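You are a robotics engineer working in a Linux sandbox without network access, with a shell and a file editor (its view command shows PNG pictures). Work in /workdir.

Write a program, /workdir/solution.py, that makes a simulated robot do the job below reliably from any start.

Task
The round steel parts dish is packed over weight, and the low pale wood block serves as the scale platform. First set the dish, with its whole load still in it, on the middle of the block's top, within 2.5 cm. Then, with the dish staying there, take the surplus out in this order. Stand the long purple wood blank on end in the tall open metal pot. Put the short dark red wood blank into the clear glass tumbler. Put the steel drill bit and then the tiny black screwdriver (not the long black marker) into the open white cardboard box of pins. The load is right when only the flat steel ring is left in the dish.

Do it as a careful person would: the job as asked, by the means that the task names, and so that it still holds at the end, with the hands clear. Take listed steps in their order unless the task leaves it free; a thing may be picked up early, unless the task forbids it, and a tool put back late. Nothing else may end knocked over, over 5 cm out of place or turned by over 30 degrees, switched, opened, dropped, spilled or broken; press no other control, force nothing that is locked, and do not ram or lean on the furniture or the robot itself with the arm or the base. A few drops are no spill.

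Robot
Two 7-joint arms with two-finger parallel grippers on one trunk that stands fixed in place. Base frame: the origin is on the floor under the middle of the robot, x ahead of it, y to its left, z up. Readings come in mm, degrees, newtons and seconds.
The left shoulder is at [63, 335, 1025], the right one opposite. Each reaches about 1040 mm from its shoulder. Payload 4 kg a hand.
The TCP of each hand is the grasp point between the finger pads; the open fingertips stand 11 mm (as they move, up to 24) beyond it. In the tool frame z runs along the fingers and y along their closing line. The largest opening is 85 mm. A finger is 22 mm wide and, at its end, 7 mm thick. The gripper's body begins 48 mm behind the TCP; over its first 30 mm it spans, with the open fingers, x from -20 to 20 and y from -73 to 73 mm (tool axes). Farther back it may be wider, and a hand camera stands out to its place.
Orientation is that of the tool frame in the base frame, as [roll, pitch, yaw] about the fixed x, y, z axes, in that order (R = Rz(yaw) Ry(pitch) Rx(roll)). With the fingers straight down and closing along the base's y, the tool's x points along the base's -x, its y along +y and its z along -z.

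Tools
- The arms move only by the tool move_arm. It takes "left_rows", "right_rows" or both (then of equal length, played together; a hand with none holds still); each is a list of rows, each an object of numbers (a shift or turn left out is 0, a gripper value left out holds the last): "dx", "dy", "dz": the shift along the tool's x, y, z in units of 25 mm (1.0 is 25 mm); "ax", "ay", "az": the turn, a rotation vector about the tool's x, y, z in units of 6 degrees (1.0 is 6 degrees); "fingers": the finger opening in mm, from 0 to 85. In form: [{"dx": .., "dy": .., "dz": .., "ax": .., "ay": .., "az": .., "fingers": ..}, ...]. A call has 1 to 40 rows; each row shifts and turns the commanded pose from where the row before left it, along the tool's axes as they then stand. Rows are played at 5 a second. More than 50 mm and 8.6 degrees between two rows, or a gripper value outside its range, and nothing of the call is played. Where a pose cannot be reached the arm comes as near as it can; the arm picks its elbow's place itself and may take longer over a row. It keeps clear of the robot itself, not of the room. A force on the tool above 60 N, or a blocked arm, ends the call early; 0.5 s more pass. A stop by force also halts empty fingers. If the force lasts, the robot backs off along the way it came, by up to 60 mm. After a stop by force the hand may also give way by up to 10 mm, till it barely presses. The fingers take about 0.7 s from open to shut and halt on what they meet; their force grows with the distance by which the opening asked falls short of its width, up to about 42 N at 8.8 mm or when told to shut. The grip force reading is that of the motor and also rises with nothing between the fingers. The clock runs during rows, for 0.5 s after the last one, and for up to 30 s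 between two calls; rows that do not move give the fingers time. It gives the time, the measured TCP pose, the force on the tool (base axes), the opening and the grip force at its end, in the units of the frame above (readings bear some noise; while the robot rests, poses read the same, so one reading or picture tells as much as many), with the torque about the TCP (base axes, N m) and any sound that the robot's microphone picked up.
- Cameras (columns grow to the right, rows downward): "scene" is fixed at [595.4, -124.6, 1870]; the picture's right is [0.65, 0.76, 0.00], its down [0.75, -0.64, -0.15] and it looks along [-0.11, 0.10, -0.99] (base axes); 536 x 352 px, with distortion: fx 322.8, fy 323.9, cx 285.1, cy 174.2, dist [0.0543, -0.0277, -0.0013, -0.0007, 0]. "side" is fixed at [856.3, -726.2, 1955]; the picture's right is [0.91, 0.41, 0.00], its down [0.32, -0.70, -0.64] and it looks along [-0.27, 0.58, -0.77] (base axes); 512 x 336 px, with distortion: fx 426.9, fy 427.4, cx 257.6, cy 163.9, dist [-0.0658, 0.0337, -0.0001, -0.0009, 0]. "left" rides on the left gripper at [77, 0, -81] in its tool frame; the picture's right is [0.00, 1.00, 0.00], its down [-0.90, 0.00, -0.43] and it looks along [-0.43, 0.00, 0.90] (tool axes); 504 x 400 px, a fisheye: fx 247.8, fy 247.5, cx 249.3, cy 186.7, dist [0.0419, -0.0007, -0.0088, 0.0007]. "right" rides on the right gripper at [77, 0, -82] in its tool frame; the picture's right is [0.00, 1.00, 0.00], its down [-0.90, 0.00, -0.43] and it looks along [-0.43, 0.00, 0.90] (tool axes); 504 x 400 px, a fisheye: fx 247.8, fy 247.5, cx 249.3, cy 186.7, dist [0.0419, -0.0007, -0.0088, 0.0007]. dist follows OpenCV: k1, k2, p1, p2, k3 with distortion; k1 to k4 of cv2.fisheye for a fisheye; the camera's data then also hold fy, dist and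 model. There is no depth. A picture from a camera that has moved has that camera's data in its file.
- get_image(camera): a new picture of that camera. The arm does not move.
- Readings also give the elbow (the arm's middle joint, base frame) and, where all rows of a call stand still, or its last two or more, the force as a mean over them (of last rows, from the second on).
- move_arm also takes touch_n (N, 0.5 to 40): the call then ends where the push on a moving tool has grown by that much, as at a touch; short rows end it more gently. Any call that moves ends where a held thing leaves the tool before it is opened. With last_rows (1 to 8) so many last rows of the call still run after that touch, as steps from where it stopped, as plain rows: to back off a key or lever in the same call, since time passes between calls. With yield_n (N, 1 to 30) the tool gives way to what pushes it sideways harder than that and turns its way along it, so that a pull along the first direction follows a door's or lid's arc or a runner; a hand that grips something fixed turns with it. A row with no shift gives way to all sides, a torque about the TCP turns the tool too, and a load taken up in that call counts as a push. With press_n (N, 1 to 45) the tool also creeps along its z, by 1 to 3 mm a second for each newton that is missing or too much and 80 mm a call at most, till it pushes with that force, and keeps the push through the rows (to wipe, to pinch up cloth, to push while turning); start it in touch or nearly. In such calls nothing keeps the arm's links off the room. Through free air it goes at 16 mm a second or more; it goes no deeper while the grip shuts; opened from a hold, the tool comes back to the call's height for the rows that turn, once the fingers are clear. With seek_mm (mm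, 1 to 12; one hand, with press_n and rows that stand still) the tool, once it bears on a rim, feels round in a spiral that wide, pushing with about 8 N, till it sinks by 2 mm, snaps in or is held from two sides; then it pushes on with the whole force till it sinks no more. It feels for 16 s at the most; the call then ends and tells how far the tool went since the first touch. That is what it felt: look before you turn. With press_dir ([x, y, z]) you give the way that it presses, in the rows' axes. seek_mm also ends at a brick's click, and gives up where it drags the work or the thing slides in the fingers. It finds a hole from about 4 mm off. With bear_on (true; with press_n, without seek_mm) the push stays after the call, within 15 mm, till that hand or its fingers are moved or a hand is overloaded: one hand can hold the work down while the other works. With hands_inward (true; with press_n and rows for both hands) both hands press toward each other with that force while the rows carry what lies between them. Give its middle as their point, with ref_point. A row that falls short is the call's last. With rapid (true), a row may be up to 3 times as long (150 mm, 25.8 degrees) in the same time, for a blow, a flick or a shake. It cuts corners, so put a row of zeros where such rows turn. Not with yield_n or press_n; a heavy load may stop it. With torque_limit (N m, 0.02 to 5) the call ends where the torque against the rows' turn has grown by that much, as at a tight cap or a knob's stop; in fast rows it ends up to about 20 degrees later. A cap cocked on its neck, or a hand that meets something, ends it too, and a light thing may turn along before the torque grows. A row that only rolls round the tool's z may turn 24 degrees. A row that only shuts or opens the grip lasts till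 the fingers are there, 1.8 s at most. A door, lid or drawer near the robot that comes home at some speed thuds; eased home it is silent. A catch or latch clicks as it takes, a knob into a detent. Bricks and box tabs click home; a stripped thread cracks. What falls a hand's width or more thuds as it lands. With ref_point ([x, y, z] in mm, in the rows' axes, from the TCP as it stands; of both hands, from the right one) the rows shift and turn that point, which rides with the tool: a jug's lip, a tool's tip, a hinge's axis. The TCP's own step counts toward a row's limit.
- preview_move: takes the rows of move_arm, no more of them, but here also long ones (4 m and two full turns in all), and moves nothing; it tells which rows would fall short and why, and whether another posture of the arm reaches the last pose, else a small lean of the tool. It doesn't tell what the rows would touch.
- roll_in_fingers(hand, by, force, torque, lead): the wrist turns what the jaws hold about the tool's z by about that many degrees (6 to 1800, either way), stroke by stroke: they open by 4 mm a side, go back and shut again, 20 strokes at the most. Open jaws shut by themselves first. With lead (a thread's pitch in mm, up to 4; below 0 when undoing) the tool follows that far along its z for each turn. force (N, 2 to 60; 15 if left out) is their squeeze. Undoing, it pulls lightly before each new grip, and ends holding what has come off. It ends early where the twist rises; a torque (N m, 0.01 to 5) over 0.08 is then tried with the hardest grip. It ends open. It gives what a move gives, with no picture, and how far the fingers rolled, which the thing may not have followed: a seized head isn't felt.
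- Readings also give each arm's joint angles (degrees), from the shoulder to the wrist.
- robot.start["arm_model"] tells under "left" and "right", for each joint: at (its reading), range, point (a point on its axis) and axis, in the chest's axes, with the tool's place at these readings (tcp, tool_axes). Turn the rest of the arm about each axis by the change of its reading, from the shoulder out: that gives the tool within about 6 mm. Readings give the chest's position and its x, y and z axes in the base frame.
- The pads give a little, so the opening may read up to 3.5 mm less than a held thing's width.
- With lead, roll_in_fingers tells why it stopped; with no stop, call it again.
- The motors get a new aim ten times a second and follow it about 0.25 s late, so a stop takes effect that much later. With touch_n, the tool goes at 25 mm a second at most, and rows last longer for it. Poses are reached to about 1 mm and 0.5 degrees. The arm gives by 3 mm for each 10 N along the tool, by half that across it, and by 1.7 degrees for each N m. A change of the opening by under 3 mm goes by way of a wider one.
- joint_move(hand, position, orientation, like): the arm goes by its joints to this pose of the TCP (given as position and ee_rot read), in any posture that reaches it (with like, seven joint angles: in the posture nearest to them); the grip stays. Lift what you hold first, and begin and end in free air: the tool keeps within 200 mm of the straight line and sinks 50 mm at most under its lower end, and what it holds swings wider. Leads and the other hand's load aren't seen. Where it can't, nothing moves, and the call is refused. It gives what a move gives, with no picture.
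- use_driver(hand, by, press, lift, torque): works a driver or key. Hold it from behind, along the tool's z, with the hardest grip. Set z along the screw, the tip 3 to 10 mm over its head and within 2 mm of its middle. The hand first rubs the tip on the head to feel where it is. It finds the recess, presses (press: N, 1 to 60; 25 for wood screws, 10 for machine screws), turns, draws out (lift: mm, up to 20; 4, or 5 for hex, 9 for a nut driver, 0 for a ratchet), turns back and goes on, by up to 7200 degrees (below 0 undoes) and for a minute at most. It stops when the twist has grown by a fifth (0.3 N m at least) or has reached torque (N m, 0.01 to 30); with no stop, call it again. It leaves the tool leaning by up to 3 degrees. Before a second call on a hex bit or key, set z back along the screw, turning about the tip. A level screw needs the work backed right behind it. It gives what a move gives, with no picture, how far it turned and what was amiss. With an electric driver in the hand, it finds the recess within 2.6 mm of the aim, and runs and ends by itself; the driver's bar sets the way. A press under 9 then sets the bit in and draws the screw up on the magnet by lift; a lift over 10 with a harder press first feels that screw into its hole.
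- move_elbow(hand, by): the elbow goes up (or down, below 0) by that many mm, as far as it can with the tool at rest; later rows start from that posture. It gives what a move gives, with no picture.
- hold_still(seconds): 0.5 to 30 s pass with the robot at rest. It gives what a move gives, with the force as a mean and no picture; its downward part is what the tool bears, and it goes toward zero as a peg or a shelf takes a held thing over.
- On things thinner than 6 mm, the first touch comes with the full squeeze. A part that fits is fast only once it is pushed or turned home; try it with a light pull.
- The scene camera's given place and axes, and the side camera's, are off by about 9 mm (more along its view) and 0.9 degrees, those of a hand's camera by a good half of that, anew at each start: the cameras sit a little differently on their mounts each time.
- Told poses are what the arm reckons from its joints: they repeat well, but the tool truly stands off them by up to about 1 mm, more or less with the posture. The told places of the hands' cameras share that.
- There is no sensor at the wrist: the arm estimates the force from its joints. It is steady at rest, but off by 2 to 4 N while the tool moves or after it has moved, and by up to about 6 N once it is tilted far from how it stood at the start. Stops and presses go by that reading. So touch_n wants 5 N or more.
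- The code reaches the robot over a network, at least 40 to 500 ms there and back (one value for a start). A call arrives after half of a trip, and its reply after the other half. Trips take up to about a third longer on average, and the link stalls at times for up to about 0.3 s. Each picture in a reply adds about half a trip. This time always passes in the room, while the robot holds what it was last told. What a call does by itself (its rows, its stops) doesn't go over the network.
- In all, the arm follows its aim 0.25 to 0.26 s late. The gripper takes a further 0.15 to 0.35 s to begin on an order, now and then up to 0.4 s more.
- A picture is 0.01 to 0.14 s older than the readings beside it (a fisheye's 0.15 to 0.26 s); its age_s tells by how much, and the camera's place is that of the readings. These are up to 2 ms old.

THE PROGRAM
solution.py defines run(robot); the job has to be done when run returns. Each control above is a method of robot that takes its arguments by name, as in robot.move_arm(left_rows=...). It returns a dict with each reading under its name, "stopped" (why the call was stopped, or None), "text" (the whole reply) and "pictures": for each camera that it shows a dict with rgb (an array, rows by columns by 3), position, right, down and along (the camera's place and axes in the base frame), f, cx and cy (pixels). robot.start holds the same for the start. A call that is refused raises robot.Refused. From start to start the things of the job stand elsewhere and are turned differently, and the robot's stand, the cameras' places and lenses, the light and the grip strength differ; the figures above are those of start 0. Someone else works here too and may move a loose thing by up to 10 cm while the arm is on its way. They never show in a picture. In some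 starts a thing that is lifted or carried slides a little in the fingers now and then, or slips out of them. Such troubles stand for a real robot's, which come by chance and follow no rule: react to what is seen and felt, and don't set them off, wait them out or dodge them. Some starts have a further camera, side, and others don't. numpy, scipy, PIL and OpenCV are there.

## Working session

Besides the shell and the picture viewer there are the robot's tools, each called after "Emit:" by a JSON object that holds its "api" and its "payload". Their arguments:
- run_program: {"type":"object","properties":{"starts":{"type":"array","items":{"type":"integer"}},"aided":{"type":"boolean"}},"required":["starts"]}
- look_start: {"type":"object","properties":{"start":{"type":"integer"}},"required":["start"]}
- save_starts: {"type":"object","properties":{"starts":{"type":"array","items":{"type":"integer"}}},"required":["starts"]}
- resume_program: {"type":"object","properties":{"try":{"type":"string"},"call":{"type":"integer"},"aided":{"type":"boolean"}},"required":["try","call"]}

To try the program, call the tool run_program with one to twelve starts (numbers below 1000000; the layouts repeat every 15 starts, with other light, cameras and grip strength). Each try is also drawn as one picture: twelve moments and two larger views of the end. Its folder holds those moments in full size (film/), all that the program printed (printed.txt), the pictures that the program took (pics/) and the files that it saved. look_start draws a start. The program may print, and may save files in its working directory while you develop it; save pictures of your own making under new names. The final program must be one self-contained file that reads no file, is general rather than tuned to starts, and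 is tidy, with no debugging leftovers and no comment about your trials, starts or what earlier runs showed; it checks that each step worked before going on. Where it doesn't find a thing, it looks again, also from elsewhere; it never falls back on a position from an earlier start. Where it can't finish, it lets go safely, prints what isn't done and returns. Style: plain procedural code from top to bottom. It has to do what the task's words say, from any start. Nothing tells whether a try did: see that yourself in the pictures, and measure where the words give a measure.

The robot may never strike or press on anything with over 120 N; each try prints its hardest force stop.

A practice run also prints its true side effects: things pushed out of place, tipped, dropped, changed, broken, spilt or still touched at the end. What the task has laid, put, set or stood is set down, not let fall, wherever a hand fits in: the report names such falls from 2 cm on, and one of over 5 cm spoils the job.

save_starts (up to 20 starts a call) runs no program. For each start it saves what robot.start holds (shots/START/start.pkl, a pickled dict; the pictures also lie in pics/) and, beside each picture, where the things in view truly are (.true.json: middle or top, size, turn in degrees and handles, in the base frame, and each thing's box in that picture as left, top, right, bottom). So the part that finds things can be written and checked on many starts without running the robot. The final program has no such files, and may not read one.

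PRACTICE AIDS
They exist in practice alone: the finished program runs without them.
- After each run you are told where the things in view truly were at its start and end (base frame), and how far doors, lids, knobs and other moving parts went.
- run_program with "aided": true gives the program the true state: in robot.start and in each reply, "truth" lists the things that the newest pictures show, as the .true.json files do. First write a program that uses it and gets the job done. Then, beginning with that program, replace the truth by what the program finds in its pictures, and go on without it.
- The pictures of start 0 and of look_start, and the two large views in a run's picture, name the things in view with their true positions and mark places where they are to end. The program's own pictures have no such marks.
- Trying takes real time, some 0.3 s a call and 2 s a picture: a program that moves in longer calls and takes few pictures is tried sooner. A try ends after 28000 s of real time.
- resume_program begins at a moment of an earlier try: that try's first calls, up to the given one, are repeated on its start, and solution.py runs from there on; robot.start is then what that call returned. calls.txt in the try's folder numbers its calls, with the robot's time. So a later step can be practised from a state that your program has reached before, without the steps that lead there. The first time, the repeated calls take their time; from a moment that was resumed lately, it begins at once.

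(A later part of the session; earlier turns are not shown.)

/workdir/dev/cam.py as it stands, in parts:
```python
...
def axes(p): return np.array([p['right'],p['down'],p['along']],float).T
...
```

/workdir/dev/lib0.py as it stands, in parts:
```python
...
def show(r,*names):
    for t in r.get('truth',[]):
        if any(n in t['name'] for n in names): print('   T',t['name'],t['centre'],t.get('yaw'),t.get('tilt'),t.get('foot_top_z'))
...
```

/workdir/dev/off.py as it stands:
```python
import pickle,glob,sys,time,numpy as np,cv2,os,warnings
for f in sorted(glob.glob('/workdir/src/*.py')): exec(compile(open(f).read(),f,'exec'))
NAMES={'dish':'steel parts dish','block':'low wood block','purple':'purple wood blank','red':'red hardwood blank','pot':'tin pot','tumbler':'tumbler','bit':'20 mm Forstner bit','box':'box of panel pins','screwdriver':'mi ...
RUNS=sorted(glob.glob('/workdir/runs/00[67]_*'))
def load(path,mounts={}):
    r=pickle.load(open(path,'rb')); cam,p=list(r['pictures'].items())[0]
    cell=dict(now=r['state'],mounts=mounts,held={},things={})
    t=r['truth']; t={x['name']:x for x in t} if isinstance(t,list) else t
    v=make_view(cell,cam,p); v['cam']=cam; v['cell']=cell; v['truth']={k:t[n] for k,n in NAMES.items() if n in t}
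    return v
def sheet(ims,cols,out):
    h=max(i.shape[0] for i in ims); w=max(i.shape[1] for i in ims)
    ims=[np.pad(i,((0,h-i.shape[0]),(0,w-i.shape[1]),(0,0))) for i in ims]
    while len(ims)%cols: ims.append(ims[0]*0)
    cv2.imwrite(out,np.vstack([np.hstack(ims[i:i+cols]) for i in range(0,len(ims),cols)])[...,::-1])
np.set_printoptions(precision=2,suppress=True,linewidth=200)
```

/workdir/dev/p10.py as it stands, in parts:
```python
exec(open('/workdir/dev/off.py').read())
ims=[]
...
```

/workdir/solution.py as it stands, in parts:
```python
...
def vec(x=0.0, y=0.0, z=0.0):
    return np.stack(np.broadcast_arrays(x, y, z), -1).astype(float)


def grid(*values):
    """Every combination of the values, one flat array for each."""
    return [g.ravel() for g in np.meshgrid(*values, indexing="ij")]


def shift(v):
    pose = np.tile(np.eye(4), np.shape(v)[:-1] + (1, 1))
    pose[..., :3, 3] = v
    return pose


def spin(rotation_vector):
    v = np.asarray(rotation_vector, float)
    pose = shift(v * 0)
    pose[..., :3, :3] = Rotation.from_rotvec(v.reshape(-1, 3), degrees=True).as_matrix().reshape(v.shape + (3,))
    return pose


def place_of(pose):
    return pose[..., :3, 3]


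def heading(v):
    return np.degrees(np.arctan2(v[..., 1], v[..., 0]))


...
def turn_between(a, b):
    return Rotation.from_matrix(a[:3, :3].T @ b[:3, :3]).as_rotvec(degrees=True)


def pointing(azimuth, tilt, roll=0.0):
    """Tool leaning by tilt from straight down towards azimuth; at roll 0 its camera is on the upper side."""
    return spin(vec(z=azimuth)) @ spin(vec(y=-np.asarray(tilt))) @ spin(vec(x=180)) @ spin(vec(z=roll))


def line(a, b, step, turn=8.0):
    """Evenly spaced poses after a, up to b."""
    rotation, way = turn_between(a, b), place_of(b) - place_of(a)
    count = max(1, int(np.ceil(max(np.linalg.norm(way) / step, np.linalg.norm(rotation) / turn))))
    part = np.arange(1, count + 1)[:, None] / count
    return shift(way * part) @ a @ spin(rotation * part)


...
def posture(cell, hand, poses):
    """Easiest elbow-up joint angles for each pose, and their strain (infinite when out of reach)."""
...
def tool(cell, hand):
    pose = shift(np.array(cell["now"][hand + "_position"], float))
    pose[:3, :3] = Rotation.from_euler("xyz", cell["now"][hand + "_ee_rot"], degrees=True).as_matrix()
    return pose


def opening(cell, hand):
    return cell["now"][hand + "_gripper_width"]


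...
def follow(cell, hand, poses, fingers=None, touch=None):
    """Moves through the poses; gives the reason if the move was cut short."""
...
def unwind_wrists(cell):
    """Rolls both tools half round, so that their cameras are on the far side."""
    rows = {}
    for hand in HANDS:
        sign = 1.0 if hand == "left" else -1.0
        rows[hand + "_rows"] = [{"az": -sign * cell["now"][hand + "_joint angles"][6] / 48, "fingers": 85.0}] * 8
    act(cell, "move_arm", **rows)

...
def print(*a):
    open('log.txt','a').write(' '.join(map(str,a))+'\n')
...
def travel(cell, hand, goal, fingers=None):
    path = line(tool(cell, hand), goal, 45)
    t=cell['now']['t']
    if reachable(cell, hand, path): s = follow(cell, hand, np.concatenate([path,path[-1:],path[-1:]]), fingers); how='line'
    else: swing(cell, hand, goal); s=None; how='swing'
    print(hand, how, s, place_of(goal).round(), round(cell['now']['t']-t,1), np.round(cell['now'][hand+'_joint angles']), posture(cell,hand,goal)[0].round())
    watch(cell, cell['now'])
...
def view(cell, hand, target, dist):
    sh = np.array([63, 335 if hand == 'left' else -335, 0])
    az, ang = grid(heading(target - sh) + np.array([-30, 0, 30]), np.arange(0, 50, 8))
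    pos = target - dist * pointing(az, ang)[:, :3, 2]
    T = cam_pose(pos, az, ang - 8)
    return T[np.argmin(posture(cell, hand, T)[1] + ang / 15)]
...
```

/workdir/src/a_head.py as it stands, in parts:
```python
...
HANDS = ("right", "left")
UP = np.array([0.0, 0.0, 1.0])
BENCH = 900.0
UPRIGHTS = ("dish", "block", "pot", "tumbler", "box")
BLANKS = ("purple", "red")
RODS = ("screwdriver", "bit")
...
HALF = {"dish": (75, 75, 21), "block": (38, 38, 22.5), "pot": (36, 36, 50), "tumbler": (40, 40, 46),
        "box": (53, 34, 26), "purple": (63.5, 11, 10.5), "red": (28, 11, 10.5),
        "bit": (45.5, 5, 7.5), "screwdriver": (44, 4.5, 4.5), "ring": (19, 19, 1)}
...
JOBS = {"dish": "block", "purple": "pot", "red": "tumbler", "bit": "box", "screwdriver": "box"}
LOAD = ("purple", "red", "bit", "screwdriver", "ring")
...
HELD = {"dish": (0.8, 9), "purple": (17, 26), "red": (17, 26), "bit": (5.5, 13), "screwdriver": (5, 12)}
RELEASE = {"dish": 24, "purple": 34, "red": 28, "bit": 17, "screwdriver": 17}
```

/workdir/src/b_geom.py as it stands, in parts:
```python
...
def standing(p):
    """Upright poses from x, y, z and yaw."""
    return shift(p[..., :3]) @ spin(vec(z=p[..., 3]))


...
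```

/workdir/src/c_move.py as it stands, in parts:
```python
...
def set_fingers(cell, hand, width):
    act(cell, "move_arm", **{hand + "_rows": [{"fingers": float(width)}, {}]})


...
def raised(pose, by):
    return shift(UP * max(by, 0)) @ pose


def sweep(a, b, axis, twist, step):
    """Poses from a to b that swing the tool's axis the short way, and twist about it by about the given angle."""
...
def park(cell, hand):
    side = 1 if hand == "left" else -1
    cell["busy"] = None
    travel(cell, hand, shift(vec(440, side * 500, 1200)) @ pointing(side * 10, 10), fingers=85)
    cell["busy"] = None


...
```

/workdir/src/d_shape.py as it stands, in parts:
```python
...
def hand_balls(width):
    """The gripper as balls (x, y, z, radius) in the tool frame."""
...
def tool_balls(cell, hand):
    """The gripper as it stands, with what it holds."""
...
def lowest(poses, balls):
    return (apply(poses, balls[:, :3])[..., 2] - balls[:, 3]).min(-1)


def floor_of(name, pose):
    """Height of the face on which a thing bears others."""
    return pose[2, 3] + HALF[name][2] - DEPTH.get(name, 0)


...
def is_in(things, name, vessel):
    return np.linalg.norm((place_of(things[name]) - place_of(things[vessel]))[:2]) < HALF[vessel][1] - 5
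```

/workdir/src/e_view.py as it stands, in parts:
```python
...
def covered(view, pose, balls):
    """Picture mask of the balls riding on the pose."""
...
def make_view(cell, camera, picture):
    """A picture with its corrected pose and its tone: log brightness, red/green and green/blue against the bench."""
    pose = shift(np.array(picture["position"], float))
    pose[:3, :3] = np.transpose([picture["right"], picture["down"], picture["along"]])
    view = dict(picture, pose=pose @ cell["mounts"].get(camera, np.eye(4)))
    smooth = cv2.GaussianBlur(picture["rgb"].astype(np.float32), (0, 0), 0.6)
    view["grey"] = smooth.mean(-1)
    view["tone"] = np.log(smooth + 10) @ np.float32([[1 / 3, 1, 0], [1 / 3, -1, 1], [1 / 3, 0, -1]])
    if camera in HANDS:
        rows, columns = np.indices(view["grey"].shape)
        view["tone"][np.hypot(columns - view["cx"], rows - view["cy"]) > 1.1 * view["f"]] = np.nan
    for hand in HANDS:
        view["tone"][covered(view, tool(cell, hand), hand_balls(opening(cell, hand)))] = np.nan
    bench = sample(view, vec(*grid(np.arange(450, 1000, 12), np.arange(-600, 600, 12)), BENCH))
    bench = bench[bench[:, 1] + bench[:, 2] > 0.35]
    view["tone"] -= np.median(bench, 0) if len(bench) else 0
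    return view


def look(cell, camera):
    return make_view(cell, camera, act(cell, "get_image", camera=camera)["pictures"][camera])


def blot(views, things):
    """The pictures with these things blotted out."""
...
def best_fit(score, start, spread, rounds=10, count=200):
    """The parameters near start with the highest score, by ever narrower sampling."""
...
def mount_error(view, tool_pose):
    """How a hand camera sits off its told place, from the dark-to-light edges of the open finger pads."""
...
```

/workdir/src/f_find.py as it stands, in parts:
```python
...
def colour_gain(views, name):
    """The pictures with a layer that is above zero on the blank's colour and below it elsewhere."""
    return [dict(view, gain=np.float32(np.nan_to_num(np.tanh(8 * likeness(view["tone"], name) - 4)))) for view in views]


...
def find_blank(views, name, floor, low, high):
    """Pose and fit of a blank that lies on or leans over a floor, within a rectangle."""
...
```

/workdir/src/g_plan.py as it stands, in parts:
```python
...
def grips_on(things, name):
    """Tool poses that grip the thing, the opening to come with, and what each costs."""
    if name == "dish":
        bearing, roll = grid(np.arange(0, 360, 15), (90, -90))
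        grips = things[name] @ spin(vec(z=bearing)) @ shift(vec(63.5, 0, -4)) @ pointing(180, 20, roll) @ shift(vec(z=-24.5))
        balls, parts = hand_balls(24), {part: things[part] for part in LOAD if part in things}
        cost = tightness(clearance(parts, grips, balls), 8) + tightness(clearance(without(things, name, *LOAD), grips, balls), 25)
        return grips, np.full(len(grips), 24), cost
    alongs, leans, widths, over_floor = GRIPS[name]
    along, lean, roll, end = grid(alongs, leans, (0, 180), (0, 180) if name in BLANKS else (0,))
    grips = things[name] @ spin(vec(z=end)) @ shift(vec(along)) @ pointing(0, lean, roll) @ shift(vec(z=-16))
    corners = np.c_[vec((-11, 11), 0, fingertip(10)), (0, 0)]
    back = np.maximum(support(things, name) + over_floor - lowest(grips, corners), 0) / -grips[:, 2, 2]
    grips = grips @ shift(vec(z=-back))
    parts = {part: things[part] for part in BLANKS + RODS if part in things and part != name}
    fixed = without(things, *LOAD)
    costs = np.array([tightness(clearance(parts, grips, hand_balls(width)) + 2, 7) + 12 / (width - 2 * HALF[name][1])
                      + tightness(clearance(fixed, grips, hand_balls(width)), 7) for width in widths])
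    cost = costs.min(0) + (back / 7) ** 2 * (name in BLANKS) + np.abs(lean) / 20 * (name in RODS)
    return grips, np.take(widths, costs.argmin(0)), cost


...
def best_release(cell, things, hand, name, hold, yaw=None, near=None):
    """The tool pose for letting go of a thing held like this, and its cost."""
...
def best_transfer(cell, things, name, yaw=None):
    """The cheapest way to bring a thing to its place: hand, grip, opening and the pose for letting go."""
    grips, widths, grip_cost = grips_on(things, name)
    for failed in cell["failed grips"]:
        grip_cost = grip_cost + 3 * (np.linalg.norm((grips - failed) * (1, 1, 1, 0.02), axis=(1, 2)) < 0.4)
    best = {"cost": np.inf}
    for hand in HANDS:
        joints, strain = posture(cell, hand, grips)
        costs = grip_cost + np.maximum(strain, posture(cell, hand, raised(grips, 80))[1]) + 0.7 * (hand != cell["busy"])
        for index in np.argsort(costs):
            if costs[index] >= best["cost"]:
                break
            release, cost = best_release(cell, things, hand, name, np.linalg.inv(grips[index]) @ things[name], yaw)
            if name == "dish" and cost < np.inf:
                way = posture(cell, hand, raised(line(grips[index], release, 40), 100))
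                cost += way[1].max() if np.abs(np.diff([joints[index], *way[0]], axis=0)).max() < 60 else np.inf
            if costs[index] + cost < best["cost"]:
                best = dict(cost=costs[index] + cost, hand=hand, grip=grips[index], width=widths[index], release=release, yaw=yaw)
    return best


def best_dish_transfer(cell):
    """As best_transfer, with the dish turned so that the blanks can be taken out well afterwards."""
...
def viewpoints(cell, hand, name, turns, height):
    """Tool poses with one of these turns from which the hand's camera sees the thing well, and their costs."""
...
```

```bash
cd /workdir && df -h . | tail -1 && cat >> src/a_head.py <<'EOF'
# The fit from which a thing counts as found.
FOUND = {"dish": 0.2, "block": 0.17, "pot": 0.22, "tumbler": 0.16, "box": 0.24, "purple": 0.4, "red": 0.35,
         "bit": 0.1, "screwdriver": 0.12, "ring": 0.1}
EOF
sed -i 's/balls, parts = hand_balls(24)/balls, parts = hand_balls(22)/; s/np.full(len(grips), 24)/np.full(len(grips), 22)/' src/g_plan.py
cat > src/h_see.py <<'EOF'


# ---------------------------------------------------------------- keeping track of the things

def locate(cell, views, name, low, high, floor=BENCH):
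    """Looks for a thing on a floor within a rectangle, and notes its pose if it is there."""
    if name in BLANKS:
        pose, fit = find_blank(views, name, floor, low, high)
    else:
        pose, fit = find_outline(views, name, floor + HALF[name][2], low, high)
    if fit > FOUND[name]:
        cell["things"][name] = pose
    return fit > FOUND[name]


def relocate(cell, views, name):
    """Finds an upright thing again, near where it last stood; what lies in it moves along."""
    things = cell["things"]
    old = things[name]
    inside = [part for part in LOAD if part in things and is_in(things, part, name)]
    if not locate(cell, views, name, old[:2, 3] - 115, old[:2, 3] + 115, old[2, 3] - HALF[name][2]):
        return False
    for part in inside:
        things[part] = shift(place_of(things[name]) - place_of(old)) @ things[part]
    return True


def read_dish(cell, views):
    """Finds the parts that are still to be in the dish, and gives the names of those that are."""
    dish, found = cell["things"]["dish"], []
    for name in BLANKS + RODS:
        if name not in cell["done"] and locate(cell, views, name, dish[:2, 3] - 45, dish[:2, 3] + 45, floor_of("dish", dish)):
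            found.append(name)
            views = blot(views, {name: cell["things"][name]})
    return found


def refit(views, name, pose, axes, spread):
    """Improves a pose by small shifts and turns along the given axes."""
    views = colour_gain(views, name) if name in BLANKS else views
    fit = silhouette_fit if name in BLANKS else edge_fit
    spread = np.array(spread, float)

    def moved(p):
        return axes @ shift(p[..., :3]) @ spin(p[..., 3:]) @ np.linalg.inv(axes) @ pose

    best, score = best_fit(lambda p: fit(views, name, moved(p)) - 0.004 * np.sum((p / (spread + 0.01)) ** 2, -1),
                           np.zeros(6), spread, 10, 150)
    return moved(best), score


def survey(cell):
    """Looks over the whole bench with both hands; the first time, this also sights their cameras in."""
    views = []
    for hand, side in (("left", 1), ("right", -1)):
        pair = []
        for x, y, lean in ((480, 220, 25), (690, 140, 37)):
            travel(cell, hand, shift(vec(x, side * y, 1220)) @ pointing(-side * (lean - 25), lean), fingers=85)
            act(cell, "hold_still", seconds=0.5)
            pair.append(look(cell, hand))
        if hand not in cell["mounts"]:
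            both = dict(pair[1], grey=(pair[0]["grey"] + pair[1]["grey"]) / 2)
            cell["mounts"][hand] = mount_error(both, tool(cell, hand))
            pair = [make_view(cell, hand, view["picture"]) for view in pair]
        views += pair
    return views


def inspect(cell, hand, name, turn=None, count=1):
    """Pictures of a thing from close by, from as many places as asked."""
    if turn is None:
        outward = heading(place_of(cell["things"][name]) - vec(63, 335 if hand == "left" else -335))
        turns = pointing(*grid(outward + np.array([-35, 0, 35]), (10, 22, 35, 50)))
    else:
        turns = (shift(-place_of(turn)) @ turn)[None]
    poses, costs = viewpoints(cell, hand, name, turns, 150)
    views = []
    for _ in range(count + 2):
        now = tool(cell, hand)
        pick = np.argmin(costs + np.linalg.norm((poses - now) * (1, 1, 1, 0.004), axis=(1, 2)))
        if len(views) < count and travel(cell, hand, poses[pick], fingers=None if hand in cell["held"] else 85):
            follow(cell, hand, [tool(cell, hand)])
            views.append(look(cell, hand))
        costs = costs + 10 * (np.linalg.norm(place_of(poses) - place_of(poses[pick]), axis=1) < 75)
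    return views
EOF
cat > src/i_job.py <<'EOF'


# ---------------------------------------------------------------- the job

def holding(cell, hand, name):
    return HELD[name][0] < opening(cell, hand) < HELD[name][1]


def lower(cell, hand, goal):
    """Moves gently to the goal until something is touched; gives the distance that is left."""
    follow(cell, hand, line(tool(cell, hand), goal, 5), touch=8)
    return np.linalg.norm(place_of(goal) - place_of(tool(cell, hand)))


def pick(cell, name):
    """Grips and lifts a thing that has just been seen; gives the plan, or None if that did not work."""
    things = cell["things"]
    plan = best_dish_transfer(cell) if name == "dish" else best_transfer(cell, things, name)
    if plan["cost"] == np.inf:
        return None
    hand, grip, seen = plan["hand"], plan["grip"], things[name]
    back = -grip[:3, 2] if name == "dish" else UP
    hover = shift(back * 55) @ grip
    onward = [grip, *line(raised(grip, 90), raised(plan["release"], 60), 40)] if name == "dish" else [grip, raised(grip, 60)]
    if not travel(cell, hand, hover, onward, plan["width"]):
        cell["failed grips"].append(grip)
        return None
    act(cell, "hold_still", seconds=0.5)
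    views = [look(cell, hand)]
    if is_in(things, name, "dish"):
        relocate(cell, views, "dish")
    if np.linalg.norm(place_of(things[name]) - place_of(seen)) > 12:
        return None
    if name != "dish":
        things[name], _ = refit(views, name, things[name], shift(place_of(things[name])), (2, 2, 0, 0, 0, 2))
    grip = things[name] @ np.linalg.inv(seen) @ grip
    hover = shift(back * 55) @ grip
    follow(cell, hand, line(tool(cell, hand), shift(back * 35) @ grip, 10))
    if lower(cell, hand, grip) < 4:
        set_fingers(cell, hand, 0)
        if holding(cell, hand, name):
            cell["held"][hand] = name, np.linalg.inv(tool(cell, hand)) @ things[name]
            follow(cell, hand, sweep(tool(cell, hand), raised(grip, 45), UP, 0, 9))
            return plan
        set_fingers(cell, hand, plan["width"])
    cell["failed grips"].append(grip)
    follow(cell, hand, line(tool(cell, hand), hover, 15))
    return None


def put(cell, name, plan):
    """Sets the held thing down in its place; tells whether it was let go there."""
    things, hand, release, goal = cell["things"], plan["hand"], plan["release"], JOBS[name]
    for _ in range(4):
        views = inspect(cell, hand, goal, release)
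        if not holding(cell, hand, name):
            return False
        now = tool(cell, hand)
        pose, _ = refit(views[-1:], name, now @ cell["held"][hand][1], now @ shift(vec(z=15)), (3, 0.5, 2, 2 * (name == "dish"), 4, 0))
        hold = np.linalg.inv(now) @ pose
        cell["held"][hand] = name, hold
        if not relocate(cell, blot(views, {name: pose}), goal):
            continue
        release, cost = best_release(cell, things, hand, name, hold, plan["yaw"], release)
        if cost == np.inf:
            return False
        above = raised(release, things[goal][2, 3] + HALF[goal][2] + 25 - lowest(release, tool_balls(cell, hand)))
        if not travel(cell, hand, above, [release]):
            continue
        act(cell, "hold_still", seconds=0.5)
        look(cell, hand)
        left = lower(cell, hand, shift(-2 * UP) @ release)
        if not holding(cell, hand, name):
            return False
        if left < 14:
            things[name] = tool(cell, hand) @ hold
            set_fingers(cell, hand, RELEASE[name])
            del cell["held"][hand]
            now = tool(cell, hand)
            follow(cell, hand, line(now, shift((-now[:3, 2] if name == "dish" else UP) * 65) @ now, 13))
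            return True
        follow(cell, hand, line(tool(cell, hand), above, 15))
    return False


def do_step(cell, name):
    things = cell["things"]
    for _ in range(4):
        views = inspect(cell, cell["busy"], "dish", count=2)
        if not relocate(cell, views, "dish") or name not in read_dish(cell, views) + ["dish"]:
            continue
        plan = pick(cell, name)
        if plan is None:
            continue
        before = things["dish"]
        placed = put(cell, name, plan)
        cell["held"].clear()
        if name == "dish":
            for part in LOAD:
                if part in things:
                    things[part] = things["dish"] @ np.linalg.inv(before) @ things[part]
        inspect(cell, plan["hand"], JOBS[name])
        return placed
    return False


def run(robot):
    cell = {"robot": robot, "now": dict(robot.start), "arms": robot.start["arm_model"], "mounts": {}, "things": {},
            "held": {}, "busy": None, "done": [], "failed grips": []}
    unwind_wrists(cell)
    views = survey(cell)
    for name in UPRIGHTS:
        locate(cell, views, name, (400, -600), (1020, 500))
    for name in JOBS:
        if not do_step(cell, name):
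            print("not done:", name)
            break
        cell["done"].append(name)
    inspect(cell, cell["busy"], "dish")
    park(cell, cell["busy"])
EOF
python3 - <<'EOF'
s=open('/workdir/src/e_view.py').read()
s=s.replace('''    view = dict(picture, pose=pose @ cell["mounts"].get(camera, np.eye(4)))''','''    view = dict(picture, picture=picture, pose=pose @ cell["mounts"].get(camera, np.eye(4)))''')
s=s.replace('''    for hand in HANDS:
        view["tone"][covered(view, tool(cell, hand), hand_balls(opening(cell, hand)))] = np.nan
''','''    for pose, width in picture["hands"]:
        view["tone"][covered(view, pose, hand_balls(width))] = np.nan
''')
s=s.replace('''    return make_view(cell, camera, act(cell, "get_image", camera=camera)["pictures"][camera])''','''    picture = act(cell, "get_image", camera=camera)["pictures"][camera]
    return make_view(cell, camera, dict(picture, hands=[(tool(cell, hand), opening(cell, hand)) for hand in HANDS]))''')
open('/workdir/src/e_view.py','w').write(s)
s=open('/workdir/dev/off.py').read()
s=s.replace("v=make_view(cell,cam,p);","p['hands']=[(tool(cell,h),opening(cell,h)) for h in HANDS]; mounts=mounts or r.get('mounts',{}); cell['mounts']=mounts; v=make_view(cell,cam,p); v['extra']=r.get('extra');")
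open('/workdir/dev/off.py','w').write(s)
EOF
cat > dev/wrap.py <<'EOF'


# ======== development logging ========
import pickle, time, traceback
_N={'dish':'steel parts dish','block':'low wood block','purple':'purple wood blank','red':'red hardwood blank','pot':'tin pot','tumbler':'tumbler','bit':'20 mm Forstner bit','box':'box of panel pins','screwdriver':'mini screwdriver','ring':'opener plate'}
_S=dict(truth={},n=0,cell=None,calls=0,where=[],rel={})
np.set_printoptions(precision=1,suppress=True,linewidth=200)
def L(*a):
    t=_S['cell']['now']['t'] if _S['cell'] else 0
    open('log.txt','a').write(f"{t:6.1f} c{_S['calls']} "+' '.join(map(str,a))+'\n')
def _true(name):
    t=_S['truth'].get(_N[name]); return None if t is None else np.array(t['centre'],float)
def _watch(cell,r,what):
    carried=[n for n,_ in cell['held'].values()]
    if 'dish' in carried: carried+=list(LOAD)
    for t in r.get('truth',[]):
        if 'centre' not in t: continue
        old=_S['truth'].get(t['name'])
        if old and np.linalg.norm(np.subtract(old['centre'],t['centre']))>3 and t['name'] not in [_N[n] for n in carried]:
            L('MOVED',t['name'],old['centre'],old.get('yaw'),'->',t['centre'],t.get('yaw'),t.get('tilt'),'during',what,_S['where'][-2:],'tcp',cell['busy'] and place_of(tool(cell,cell['busy'])))
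        _S['truth'][t['name']]=t
    for h,(n,_) in cell['held'].items():
        if any(t['name']==_N[n] for t in r.get('truth',[])):
            rel=(np.linalg.inv(tool(cell,h))@np.r_[_true(n),1])[:3]; old=_S['rel'].get(n)
            if old is None or np.linalg.norm(old-rel)>2.5: L('INHAND',n,rel,'tilt',_S['truth'][_N[n]]['tilt'],'w',opening(cell,h),_S['where'][-2:]); _S['rel'][n]=rel
_act=act
def act(cell,control,**k):
    _S['cell']=cell; r=_act(cell,control,**k); _S['calls']+=1
    if r.get('stopped'): L('STOP',control,r['stopped'],[np.array(cell['now'][h+'_force']) for h in HANDS if h==cell['busy']])
    for line_ in r['text'].split('\n'):
        if 'sound' in line_.lower() or 'heard' in line_.lower(): L('SOUND',line_[:200])
    _watch(cell,r,control)
    if control=='get_image':
        _S['n']+=1
        if SAVE: pickle.dump(dict(pictures=r['pictures'],truth=dict(_S['truth']),mounts=cell['mounts'],extra=dict(things=dict(cell['things']),held=dict(cell['held']),done=list(cell['done']),where=list(_S['where'])),state={a:b for a,b in cell['now'].items() if a not in('pictures','truth','text')}),open(f"v{_S['n']:02d}.pkl",'wb'))
    return r
def _wrap(fn,show):
    f=globals()[fn]
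    def g(*a,**k):
        _S['where'].append(fn+''.join(':'+x for x in a if isinstance(x,str)))
        try: r=f(*a,**k)
        finally: _S['where'].pop()
        s=show(r,*a,**k)
        if s is not None: L(fn,s)
        return r
    globals()[fn]=g
def _err(name,pose):
    t=_true(name); return f"{name} at {place_of(pose).round()} yaw {heading(pose[:3,0]):.0f} pitch {np.degrees(np.arcsin(np.clip(pose[2,0],-1,1))):.0f}"+('' if t is None else f" err {place_of(pose)-t}")
_wrap('find_outline',lambda r,v,n,*a,**k:f"v{_S['n']} {_err(n,r[0])} fit {r[1]:.2f}")
_wrap('find_blank',lambda r,v,n,*a,**k:f"v{_S['n']} {_err(n,r[0])} fit {r[1]:.2f}")
_wrap('refit',lambda r,v,n,p,*a,**k:f"v{_S['n']} {_err(n,r[0])} fit {r[1]:.2f} by {place_of(r[0])-place_of(p)} {turn_between(p,r[0])}")
_wrap('travel',lambda r,c,h,g,*a,**k:None if r else f"FAILED {h} {place_of(g)} {np.array(c['now'][h+'_joint angles'])} want {posture(c,h,g)}")
_wrap('swing',lambda r,c,h,g:f"{h} {place_of(g)} {_S['where']}")
_wrap('lower',lambda r,c,h,g:f"left {r:.1f} force {np.array(c['now'][h+'_force'])}")
_wrap('set_fingers',lambda r,c,h,w:f"{w} -> {opening(c,h)}")
_tl=lambda q:round(float(np.degrees(np.arccos(-q[2,2]))))
_wrap('pick',lambda r,c,n:f"{n} "+('NONE' if r is None else f"{r['hand']} cost {r['cost']:.1f} w{r['width']} tilt {_tl(r['grip'])}>{_tl(r['release'])} yaw {r['yaw']}"))
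_wrap('put',lambda r,c,n,p:f"{n} {r} true {_true(n)} tilt {_S['truth'].get(_N[n],{}).get('tilt')} goal {_true(JOBS[n])}")
_wrap('inspect',lambda r,*a,**k:None)
_wrap('do_step',lambda r,c,n:f"{n} {r} =========")
if CHEAT:
    _fo=find_outline
    def find_outline(views,name,z,low,high):
        pose,fit=_fo(views,name,z,low,high); t=_true(name)
        if name in RODS and t is not None and np.all(t[:2]>np.array(low)-10) and np.all(t[:2]<np.array(high)+10):
            yaw=_S['truth'][_N['dish']]['yaw']+(58 if name=='bit' else 93)
            if np.linalg.norm(t[:2]-pose[:2,3])>6 or abs((heading(pose[:3,0])-yaw+180)%360-180)>15 or fit<=FOUND[name]:
                L('CHEAT',name,round(yaw)); return standing(np.r_[t[:2],z,yaw]),1.0
        return pose,fit
_run=run
def run(robot):
    try: _run(robot)
    except Exception: L(traceback.format_exc()); print('CRASH')
    L('END')
EOF
cat > dev/build.sh <<'EOF'
#!/bin/sh
# usage: build.sh final | build.sh CHEAT SAVE
cd /workdir
if [ "$1" = final ]; then cat src/*.py > solution.py; else (cat src/*.py; echo "CHEAT=$1; SAVE=$2"; cat dev/wrap.py) > solution.py; fi
python3 -c "exec(open('solution.py').read())"; wc -l solution.py
EOF
chmod +x dev/build.sh; dev/build.sh 1 1
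```

```text
/dev/vda        252G  1.7G   80G   3% /
1039 solution.py
```

Emit:
{"api": "run_program", "payload": {"starts": [0], "aided": true}}

```text
start 0: the program ran to its end; ended at 294 s after 199 calls; force stops 0; side effects: none; picture: runs/008_start0/film.png
truly, at the start (base frame, mm): steel parts dish middle [662.0, 170.0, 921.0], turned -90.0 degrees; low wood block middle [526.0, -184.0, 922.0], turned 122.0 degrees; purple wood blank middle [662.0, 169.0, 936.0], turned -90.0 degrees; tin pot middle [666.0, -72.0, 950.0], turned 108.0 degrees; red hardwood blank middle [692.0, 177.0, 924.0], turned -91.0 degrees; tumbler middle [538.0, -325.0, 946.0], turned 100.0 degrees; 20 mm Forstner bit middle [656.0, 148.0, 922.0], turned -109.0 degrees; box of panel pins middle [508.0, 47.0, 926.0], turned -102.0 degrees; mini screwdriver middle [662.0, 207.0, 918.0], turned -87.0 degrees
truly, at the end (base frame, mm): steel parts dish middle [526.0, -185.0, 966.0], turned -89.0 degrees; low wood block middle [526.0, -184.0, 922.0], turned 122.0 degrees; purple wood blank middle [659.0, -69.0, 967.0], turned 169.0 degrees; tin pot middle [666.0, -72.0, 950.0], turned 108.0 degrees; red hardwood blank middle [537.0, -324.0, 922.0], turned -1.0 degrees; tumbler middle [538.0, -325.0, 946.0], turned 100.0 degrees; 20 mm Forstner bit middle [510.0, 52.0, 911.0], turned 0.0 degrees; box of panel pins middle [508.0, 47.0, 926.0], turned -102.0 degrees; mini screwdriver middle [515.0, 47.0, 917.0], turned 54.0 degrees; black marker middle [596.0, -483.0, 906.0], turned -167.0 degrees; black marker cap middle [582.0, -424.0, 907.0], turned -167.0 degrees; wax tin lid middle [632.0, 400.0, 931.0], turned -90.0 degrees; wax tin middle [632.0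, 400.0, 916.0], turned -90.0 degrees; cotton rag middle [645.0, 608.0, 901.0], its own corners [[532.0, 697.0, 901.0], [554.0, 501.0, 901.0], [751.0, 522.0, 901.0], [730.0, 718.0, 901.0]], 100% lying open; opener plate middle [526.0, -185.0, 960.0], turned -90.0 degrees
truly, parts that move: top tool unit drawer slides from 0 (shut) to 475 (open) mm: 0 at the start, 0 to 0 on the way, 0 at the end; right finish cupboard door turns from 0 (shut) to 108 (open) degrees: 0 at the start, 0 to 0 on the way, 0 at the end
```

```bash
cd /workdir && wc -l src/*; cut -c1-190 runs/008_start0/log.txt
```

```text
   51 src/a_head.py
  106 src/b_geom.py
  129 src/c_move.py
   96 src/d_shape.py
  102 src/e_view.py
  140 src/f_find.py
  135 src/g_plan.py
   85 src/h_see.py
  120 src/i_job.py
  964 total
  24.8 c14 find_outline v4 dish at [665. 173. 921.] yaw 0 pitch 0 err [2.7 3.  0. ] fit 0.38
  24.8 c14 find_outline v4 block at [ 527. -181.  922.] yaw 32 pitch 0 err [1.5 3.3 0.5] fit 0.49
  24.8 c14 find_outline v4 pot at [667. -69. 950.] yaw 0 pitch 0 err [1.5 2.9 0. ] fit 0.49
  24.8 c14 find_outline v4 tumbler at [ 540. -321.  946.] yaw 0 pitch 0 err [2.3 3.7 0. ] fit 0.31
  24.8 c14 find_outline v4 box at [513.  50. 926.] yaw 78 pitch 0 err [4.5 2.6 0. ] fit 0.36
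  37.2 c20 find_outline v6 dish at [662. 172. 921.] yaw 0 pitch 0 err [0.3 2.1 0. ] fit 0.38
  37.2 c20 find_blank v6 purple at [664. 172. 933.] yaw 90 pitch -2 err [ 1.9  2.8 -2.6] fit 1.01
  37.2 c20 find_blank v6 red at [692. 179. 926.] yaw 87 pitch -3 err [0.2 1.6 2. ] fit 0.95
  37.2 c20 find_outline v6 screwdriver at [656. 153. 918.] yaw -37 pitch 0 err [ -5.8 -54.2   0.5] fit 0.15
  37.2 c20 CHEAT screwdriver 3
  37.2 c20 find_outline v6 bit at [654. 147. 922.] yaw -38 pitch 0 err [-2.3 -1.4 -0.5] fit 0.17
  48.9 c23 find_outline v7 dish at [663. 171. 921.] yaw 0 pitch 0 err [1.5 0.5 0. ] fit 0.25
  52.4 c25 lower left 0.9 force [ 0.1  0.6 -1. ]
  54.0 c26 set_fingers 0 -> 4.8
  56.0 c27 INHAND dish [ -1.5 -60.7  43. ] tilt 1 w 4.8 ['do_step:dish', 'pick:dish']
  56.0 c27 pick dish right cost 13.6 w22 tilt 20>20 yaw 0.0
  62.3 c30 refit v8 dish at [ 510.  -94. 1048.] yaw -0 pitch 1 err [1.2 0.1 0.4] fit 0.30 by [-1.   0.8  0.2] [ 0.3 -0.5 -0.1]
  62.3 c30 find_outline v8 block at [ 526. -184.  922.] yaw 31 pitch 0 err [-0.  -0.1  0.5] fit 0.41
  68.7 c34 lower left 1.8 force [-0.5 -1.7 -1.5]
  70.3 c35 INHAND dish [ -1.  -61.5  40.6] tilt 0 w 24.0 ['put:dish', 'set_fingers:right']
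  70.3 c35 set_fingers 24 -> 24.0
  72.1 c36 put dish True true [ 526. -185.  966.] tilt 0 goal [ 526. -184.  922.]
  76.3 c39 do_step dish True =========
  82.7 c45 find_outline v12 dish at [ 527. -184.  966.] yaw 0 pitch 0 err [0.8 1.2 0.2] fit 0.38
  82.7 c45 find_blank v12 purple at [ 528. -188.  973.] yaw 91 pitch -2 err [ 1.9 -2.7 -7.7] fit 0.67
  82.7 c45 find_blank v12 red at [ 557. -176.  970.] yaw 90 pitch -0 err [1.  1.  0.9] fit 0.69
  82.7 c45 find_outline v12 screwdriver at [ 523. -203.  964.] yaw -33 pitch 0 err [ -2.3 -55.    0.7] fit 0.12
  82.7 c45 CHEAT screwdriver 4
  82.7 c45 find_outline v12 bit at [ 521. -206.  967.] yaw -32 pitch 0 err [ 1.2  0.2 -0.3] fit 0.25
  95.9 c49 find_outline v13 dish at [ 527. -185.  966.] yaw 0 pitch 0 err [ 0.6 -0.1  0.2] fit 0.34
  95.9 c49 refit v13 purple at [ 527. -187.  973.] yaw 92 pitch -2 err [ 1.3 -1.8 -7.7] fit 0.66 by [-0.4  2.2  0. ] [-0.   0.   0.4]
  99.8 c51 STOP move_arm stopped in row 7 (left hand): the force on the tool changed by as much as was asked; the commanded pose now lies on the row's line, as far along as the tool got [arr
  99.8 c51 lower left 6.3 force [ 0.2 -0.5  0.6]
 101.2 c52 pick purple NONE
 108.1 c58 find_outline v15 dish at [ 526. -185.  966.] yaw 0 pitch 0 err [ 0.5 -0.4  0.2] fit 0.37
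 108.1 c58 find_blank v15 purple at [ 528. -186.  981.] yaw 91 pitch -3 err [ 1.8 -1.4  0.2] fit 1.00
 108.1 c58 find_blank v15 red at [ 556. -178.  970.] yaw 89 pitch -1 err [ 0.3 -0.6  1.2] fit 0.92
 108.1 c58 find_outline v15 screwdriver at [ 566. -234.  964.] yaw 55 pitch 0 err [ 41.  -85.7   0.7] fit 0.11
 108.1 c58 CHEAT screwdriver 4
 108.1 c58 find_outline v15 bit at [ 520. -207.  967.] yaw -32 pitch 0 err [ 0.4 -1.3 -0.3] fit 0.28
 122.2 c62 find_outline v16 dish at [ 524. -183.  966.] yaw 0 pitch 0 err [-2.2  2.   0.2] fit 0.31
 122.2 c62 refit v16 purple at [ 526. -185.  981.] yaw 91 pitch -3 err [0.1 0.2 0.2] fit 0.95 by [ 1.  -0.8  0. ] [-0.  -0.   0.5]
 125.9 c64 lower left 0.5 force [ 0.5  0.5 -1.2]
 127.5 c65 set_fingers 0 -> 20.9
 129.5 c66 INHAND purple [42.6 -0.6 39.4] tilt 89 w 20.9 ['do_step:purple', 'pick:purple']
 129.5 c66 pick purple right cost 2.8 w38 tilt 27>60 yaw None
 135.5 c69 refit v17 purple at [ 556.  -78. 1113.] yaw -25 pitch -88 err [ 2.6 -1.9 -5.1] fit 0.66 by [ 1.7 -2.3 -5. ] [-0.  2.  0.]
 135.5 c69 find_outline v17 pot at [663. -72. 950.] yaw 0 pitch 0 err [-3.3  0.4  0. ] fit 0.42
 145.3 c73 lower left 1.3 force [-0.5  0.7  1.2]
 146.8 c74 INHAND purple [46.7 -0.2 40.7] tilt 90 w 33.7 ['put:purple', 'set_fingers:right']
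 146.8 c74 set_fingers 34 -> 33.7
 148.4 c75 put purple True true [659. -69. 967.] tilt 90 goal [666. -72. 950.]
 154.8 c78 do_step purple True =========
 161.5 c84 find_outline v21 dish at [ 525. -183.  966.] yaw 0 pitch 0 err [-1.2  1.9  0.2] fit 0.45
 161.5 c84 find_blank v21 red at [ 555. -176.  970.] yaw 89 pitch -0 err [-0.8  1.4  0.9] fit 1.08
 161.5 c84 find_outline v21 screwdriver at [ 511. -146.  964.] yaw 176 pitch 0 err [-14.1   2.   -0.3] fit 0.20
 161.5 c84 CHEAT screwdriver 4
 161.5 c84 find_outline v21 bit at [ 519. -204.  967.] yaw -31 pitch 0 err [-0.9  2.3 -0.3] fit 0.27
 171.8 c87 find_outline v22 dish at [ 525. -185.  966.] yaw 0 pitch 0 err [-1.   0.1  0.2] fit 0.30
 171.8 c87 refit v22 red at [ 555. -175.  970.] yaw 90 pitch -0 err [-0.8  1.8  0.9] fit 0.58 by [-0.3  2.2  0. ] [-0.  -0.   0.5]
 175.6 c89 lower left 0.7 force [ 0.6 -1.9  0.2]
 177.0 c90 set_fingers 0 -> 22.4
 179.3 c91 INHAND red [-10.   -0.6  27.2] tilt 1 w 22.4 ['do_step:red', 'pick:red']
 179.3 c91 pick red right cost 7.0 w30 tilt 30>15 yaw None
 185.1 c94 refit v23 red at [ 483. -322. 1063.] yaw -180 pitch -46 err [-0.8  0.  -0.9] fit 0.58 by [ 0.8  0.  -0.4] [-0.   0.8 -0. ]
 185.1 c94 find_outline v23 tumbler at [ 537. -325.  946.] yaw 0 pitch 0 err [-0.7  0.1  0. ] fit 0.46
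 193.6 c98 lower left 1.4 force [ 0.4 -0.2 -0.3]
 195.1 c99 INHAND red [-17.4  -2.1  55.6] tilt 0 w 28.4 ['put:red', 'set_fingers:right']
 195.1 c99 set_fingers 28 -> 28.4
 196.7 c100 put red True true [ 537. -324.  922.] tilt 0 goal [ 538. -325.  946.]
 200.3 c103 do_step red True =========
 207.0 c109 find_outline v27 dish at [ 526. -182.  966.] yaw 0 pitch 0 err [-0.5  2.6  0.2] fit 0.47
 207.0 c109 find_outline v27 screwdriver at [ 525. -146.  964.] yaw 3 pitch 0 err [ 0.1  1.9 -0.3] fit 0.32
 207.0 c109 find_outline v27 bit at [ 520. -204.  967.] yaw -33 pitch 0 err [-0.3  1.9 -0.3] fit 0.22
 214.1 c112 find_outline v28 dish at [ 526. -184.  966.] yaw 0 pitch 0 err [-0.3  1.4  0.2] fit 0.37
 214.1 c112 refit v28 bit at [ 522. -207.  967.] yaw -33 pitch 0 err [ 1.9 -0.9 -0.3] fit 0.29 by [ 2.  -1.7  0. ] [ 0.  0. -0.]
 217.7 c114 lower left 1.0 force [-0.4  1.1  0.4]
 219.3 c115 set_fingers 0 -> 9.7
 221.5 c116 INHAND bit [-9.2 -0.4 20.6] tilt 94 w 9.7 ['do_step:bit', 'pick:bit']
 221.5 c116 pick bit right cost 1.9 w24 tilt 0>12 yaw None
 227.7 c119 refit v29 bit at [ 578.  -11. 1036.] yaw 78 pitch 10 err [-0.7  0.6  0.1] fit 0.29 by [ 0.3 -0.8 -0.7] [ 0.   2.3 -0. ]
 227.7 c119 find_outline v29 box at [508.  49. 926.] yaw 77 pitch 0 err [0.2 1.7 0. ] fit 0.33
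 235.8 c123 lower left 1.4 force [-0.5 -0.9  3.8]
 237.2 c124 INHAND bit [-8.3  0.3 28.3] tilt 94 w 17.2 ['put:bit', 'set_fingers:right']
 237.2 c124 set_fingers 17 -> 17.2
 238.8 c125 put bit True true [510.  52. 911.] tilt 94 goal [508.  47. 926.]
 242.4 c128 do_step bit True =========
 249.7 c134 find_outline v33 dish at [ 525. -183.  966.] yaw 0 pitch 0 err [-0.8  2.1  0.2] fit 0.49
 249.7 c134 find_outline v33 screwdriver at [ 524. -147.  964.] yaw 3 pitch 0 err [-0.8  1.5 -0.3] fit 0.33
 256.1 c137 find_outline v34 dish at [ 525. -184.  966.] yaw 0 pitch 0 err [-1.5  0.9  0.2] fit 0.27
 256.1 c137 refit v34 screwdriver at [ 525. -148.  964.] yaw 3 pitch 0 err [-0.1  0.5 -0.3] fit 0.51 by [1.4 0.1 0. ] [ 0.   0.  -0.3]
 259.9 c139 lower left 0.5 force [ 0.6 -0.6  0.1]
 261.3 c140 set_fingers 0 -> 9.2
 263.5 c141 INHAND screwdriver [14.4 -0.2 21.4] tilt 91 w 9.2 ['do_step:screwdriver', 'pick:screwdriver']
 263.5 c141 pick screwdriver right cost 3.1 w22 tilt 0>12 yaw None
 269.7 c144 refit v35 screwdriver at [ 565.   48. 1015.] yaw -103 pitch -10 err [-1.  -1.5 -1.1] fit 0.27 by [-1.7 -1.6 -1.1] [-0.  -2.4 -0. ]
 269.7 c144 find_outline v35 box at [510.  46. 926.] yaw 77 pitch 0 err [ 1.9 -0.7  0. ] fit 0.34
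 277.4 c148 INHAND screwdriver [13.4  0.3 16.1] tilt 90 w 9.2 ['put:screwdriver', 'lower:right']
 277.4 c148 lower left 2.3 force [0.7 1.8 3.6]
 278.8 c149 INHAND screwdriver [13.6 -4.6 20. ] tilt 76 w 16.7 ['put:screwdriver', 'set_fingers:right']
 278.8 c149 set_fingers 17 -> 16.7
 280.4 c150 put screwdriver True true [515.  47. 917.] tilt 76 goal [508.  47. 926.]
 286.6 c153 do_step screwdriver True =========
 294.3 c157 END
```

View /workdir/runs/008_start0/film.png

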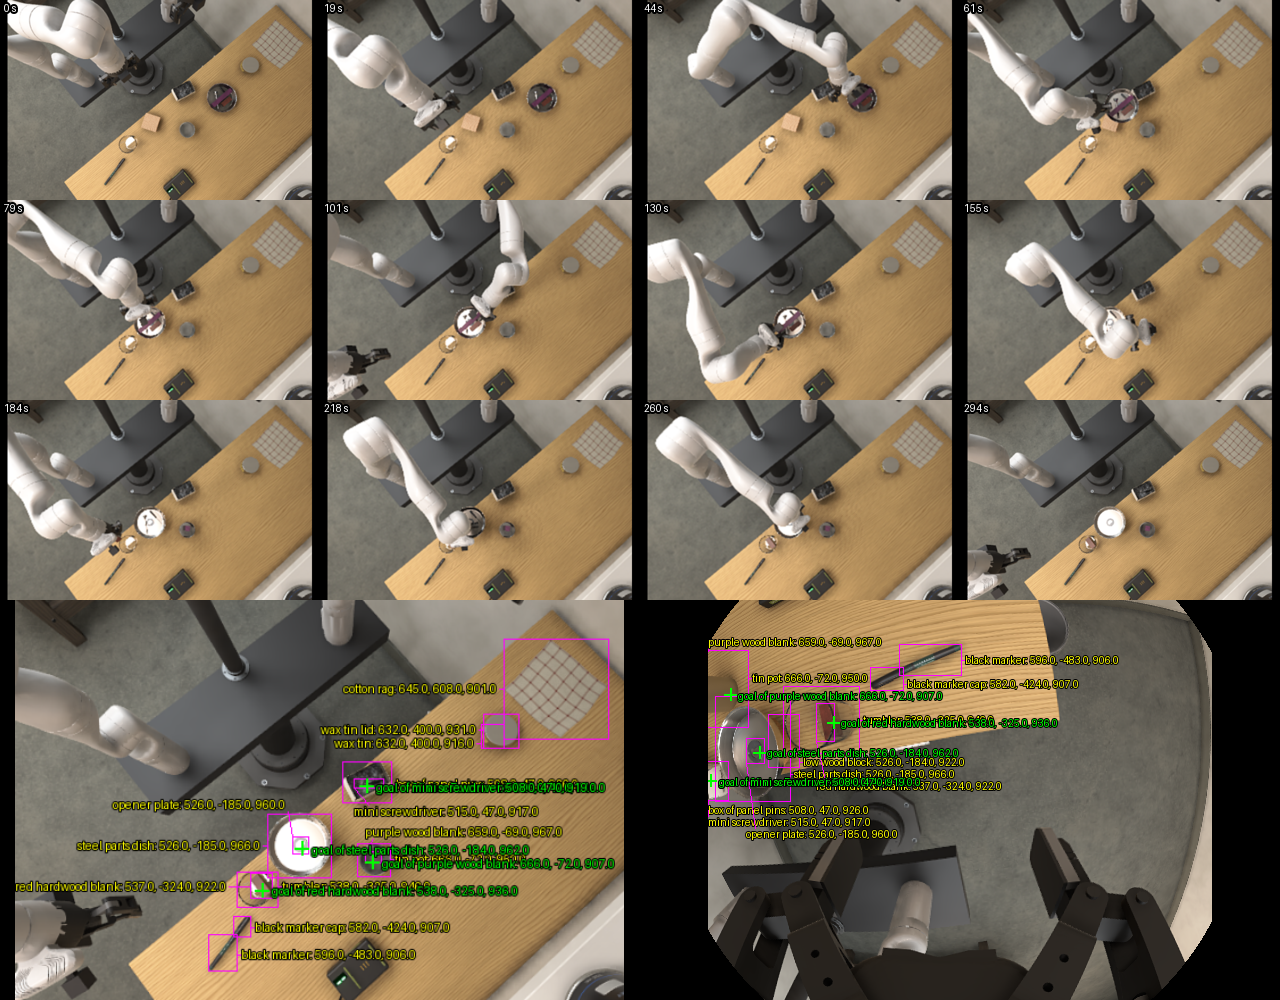

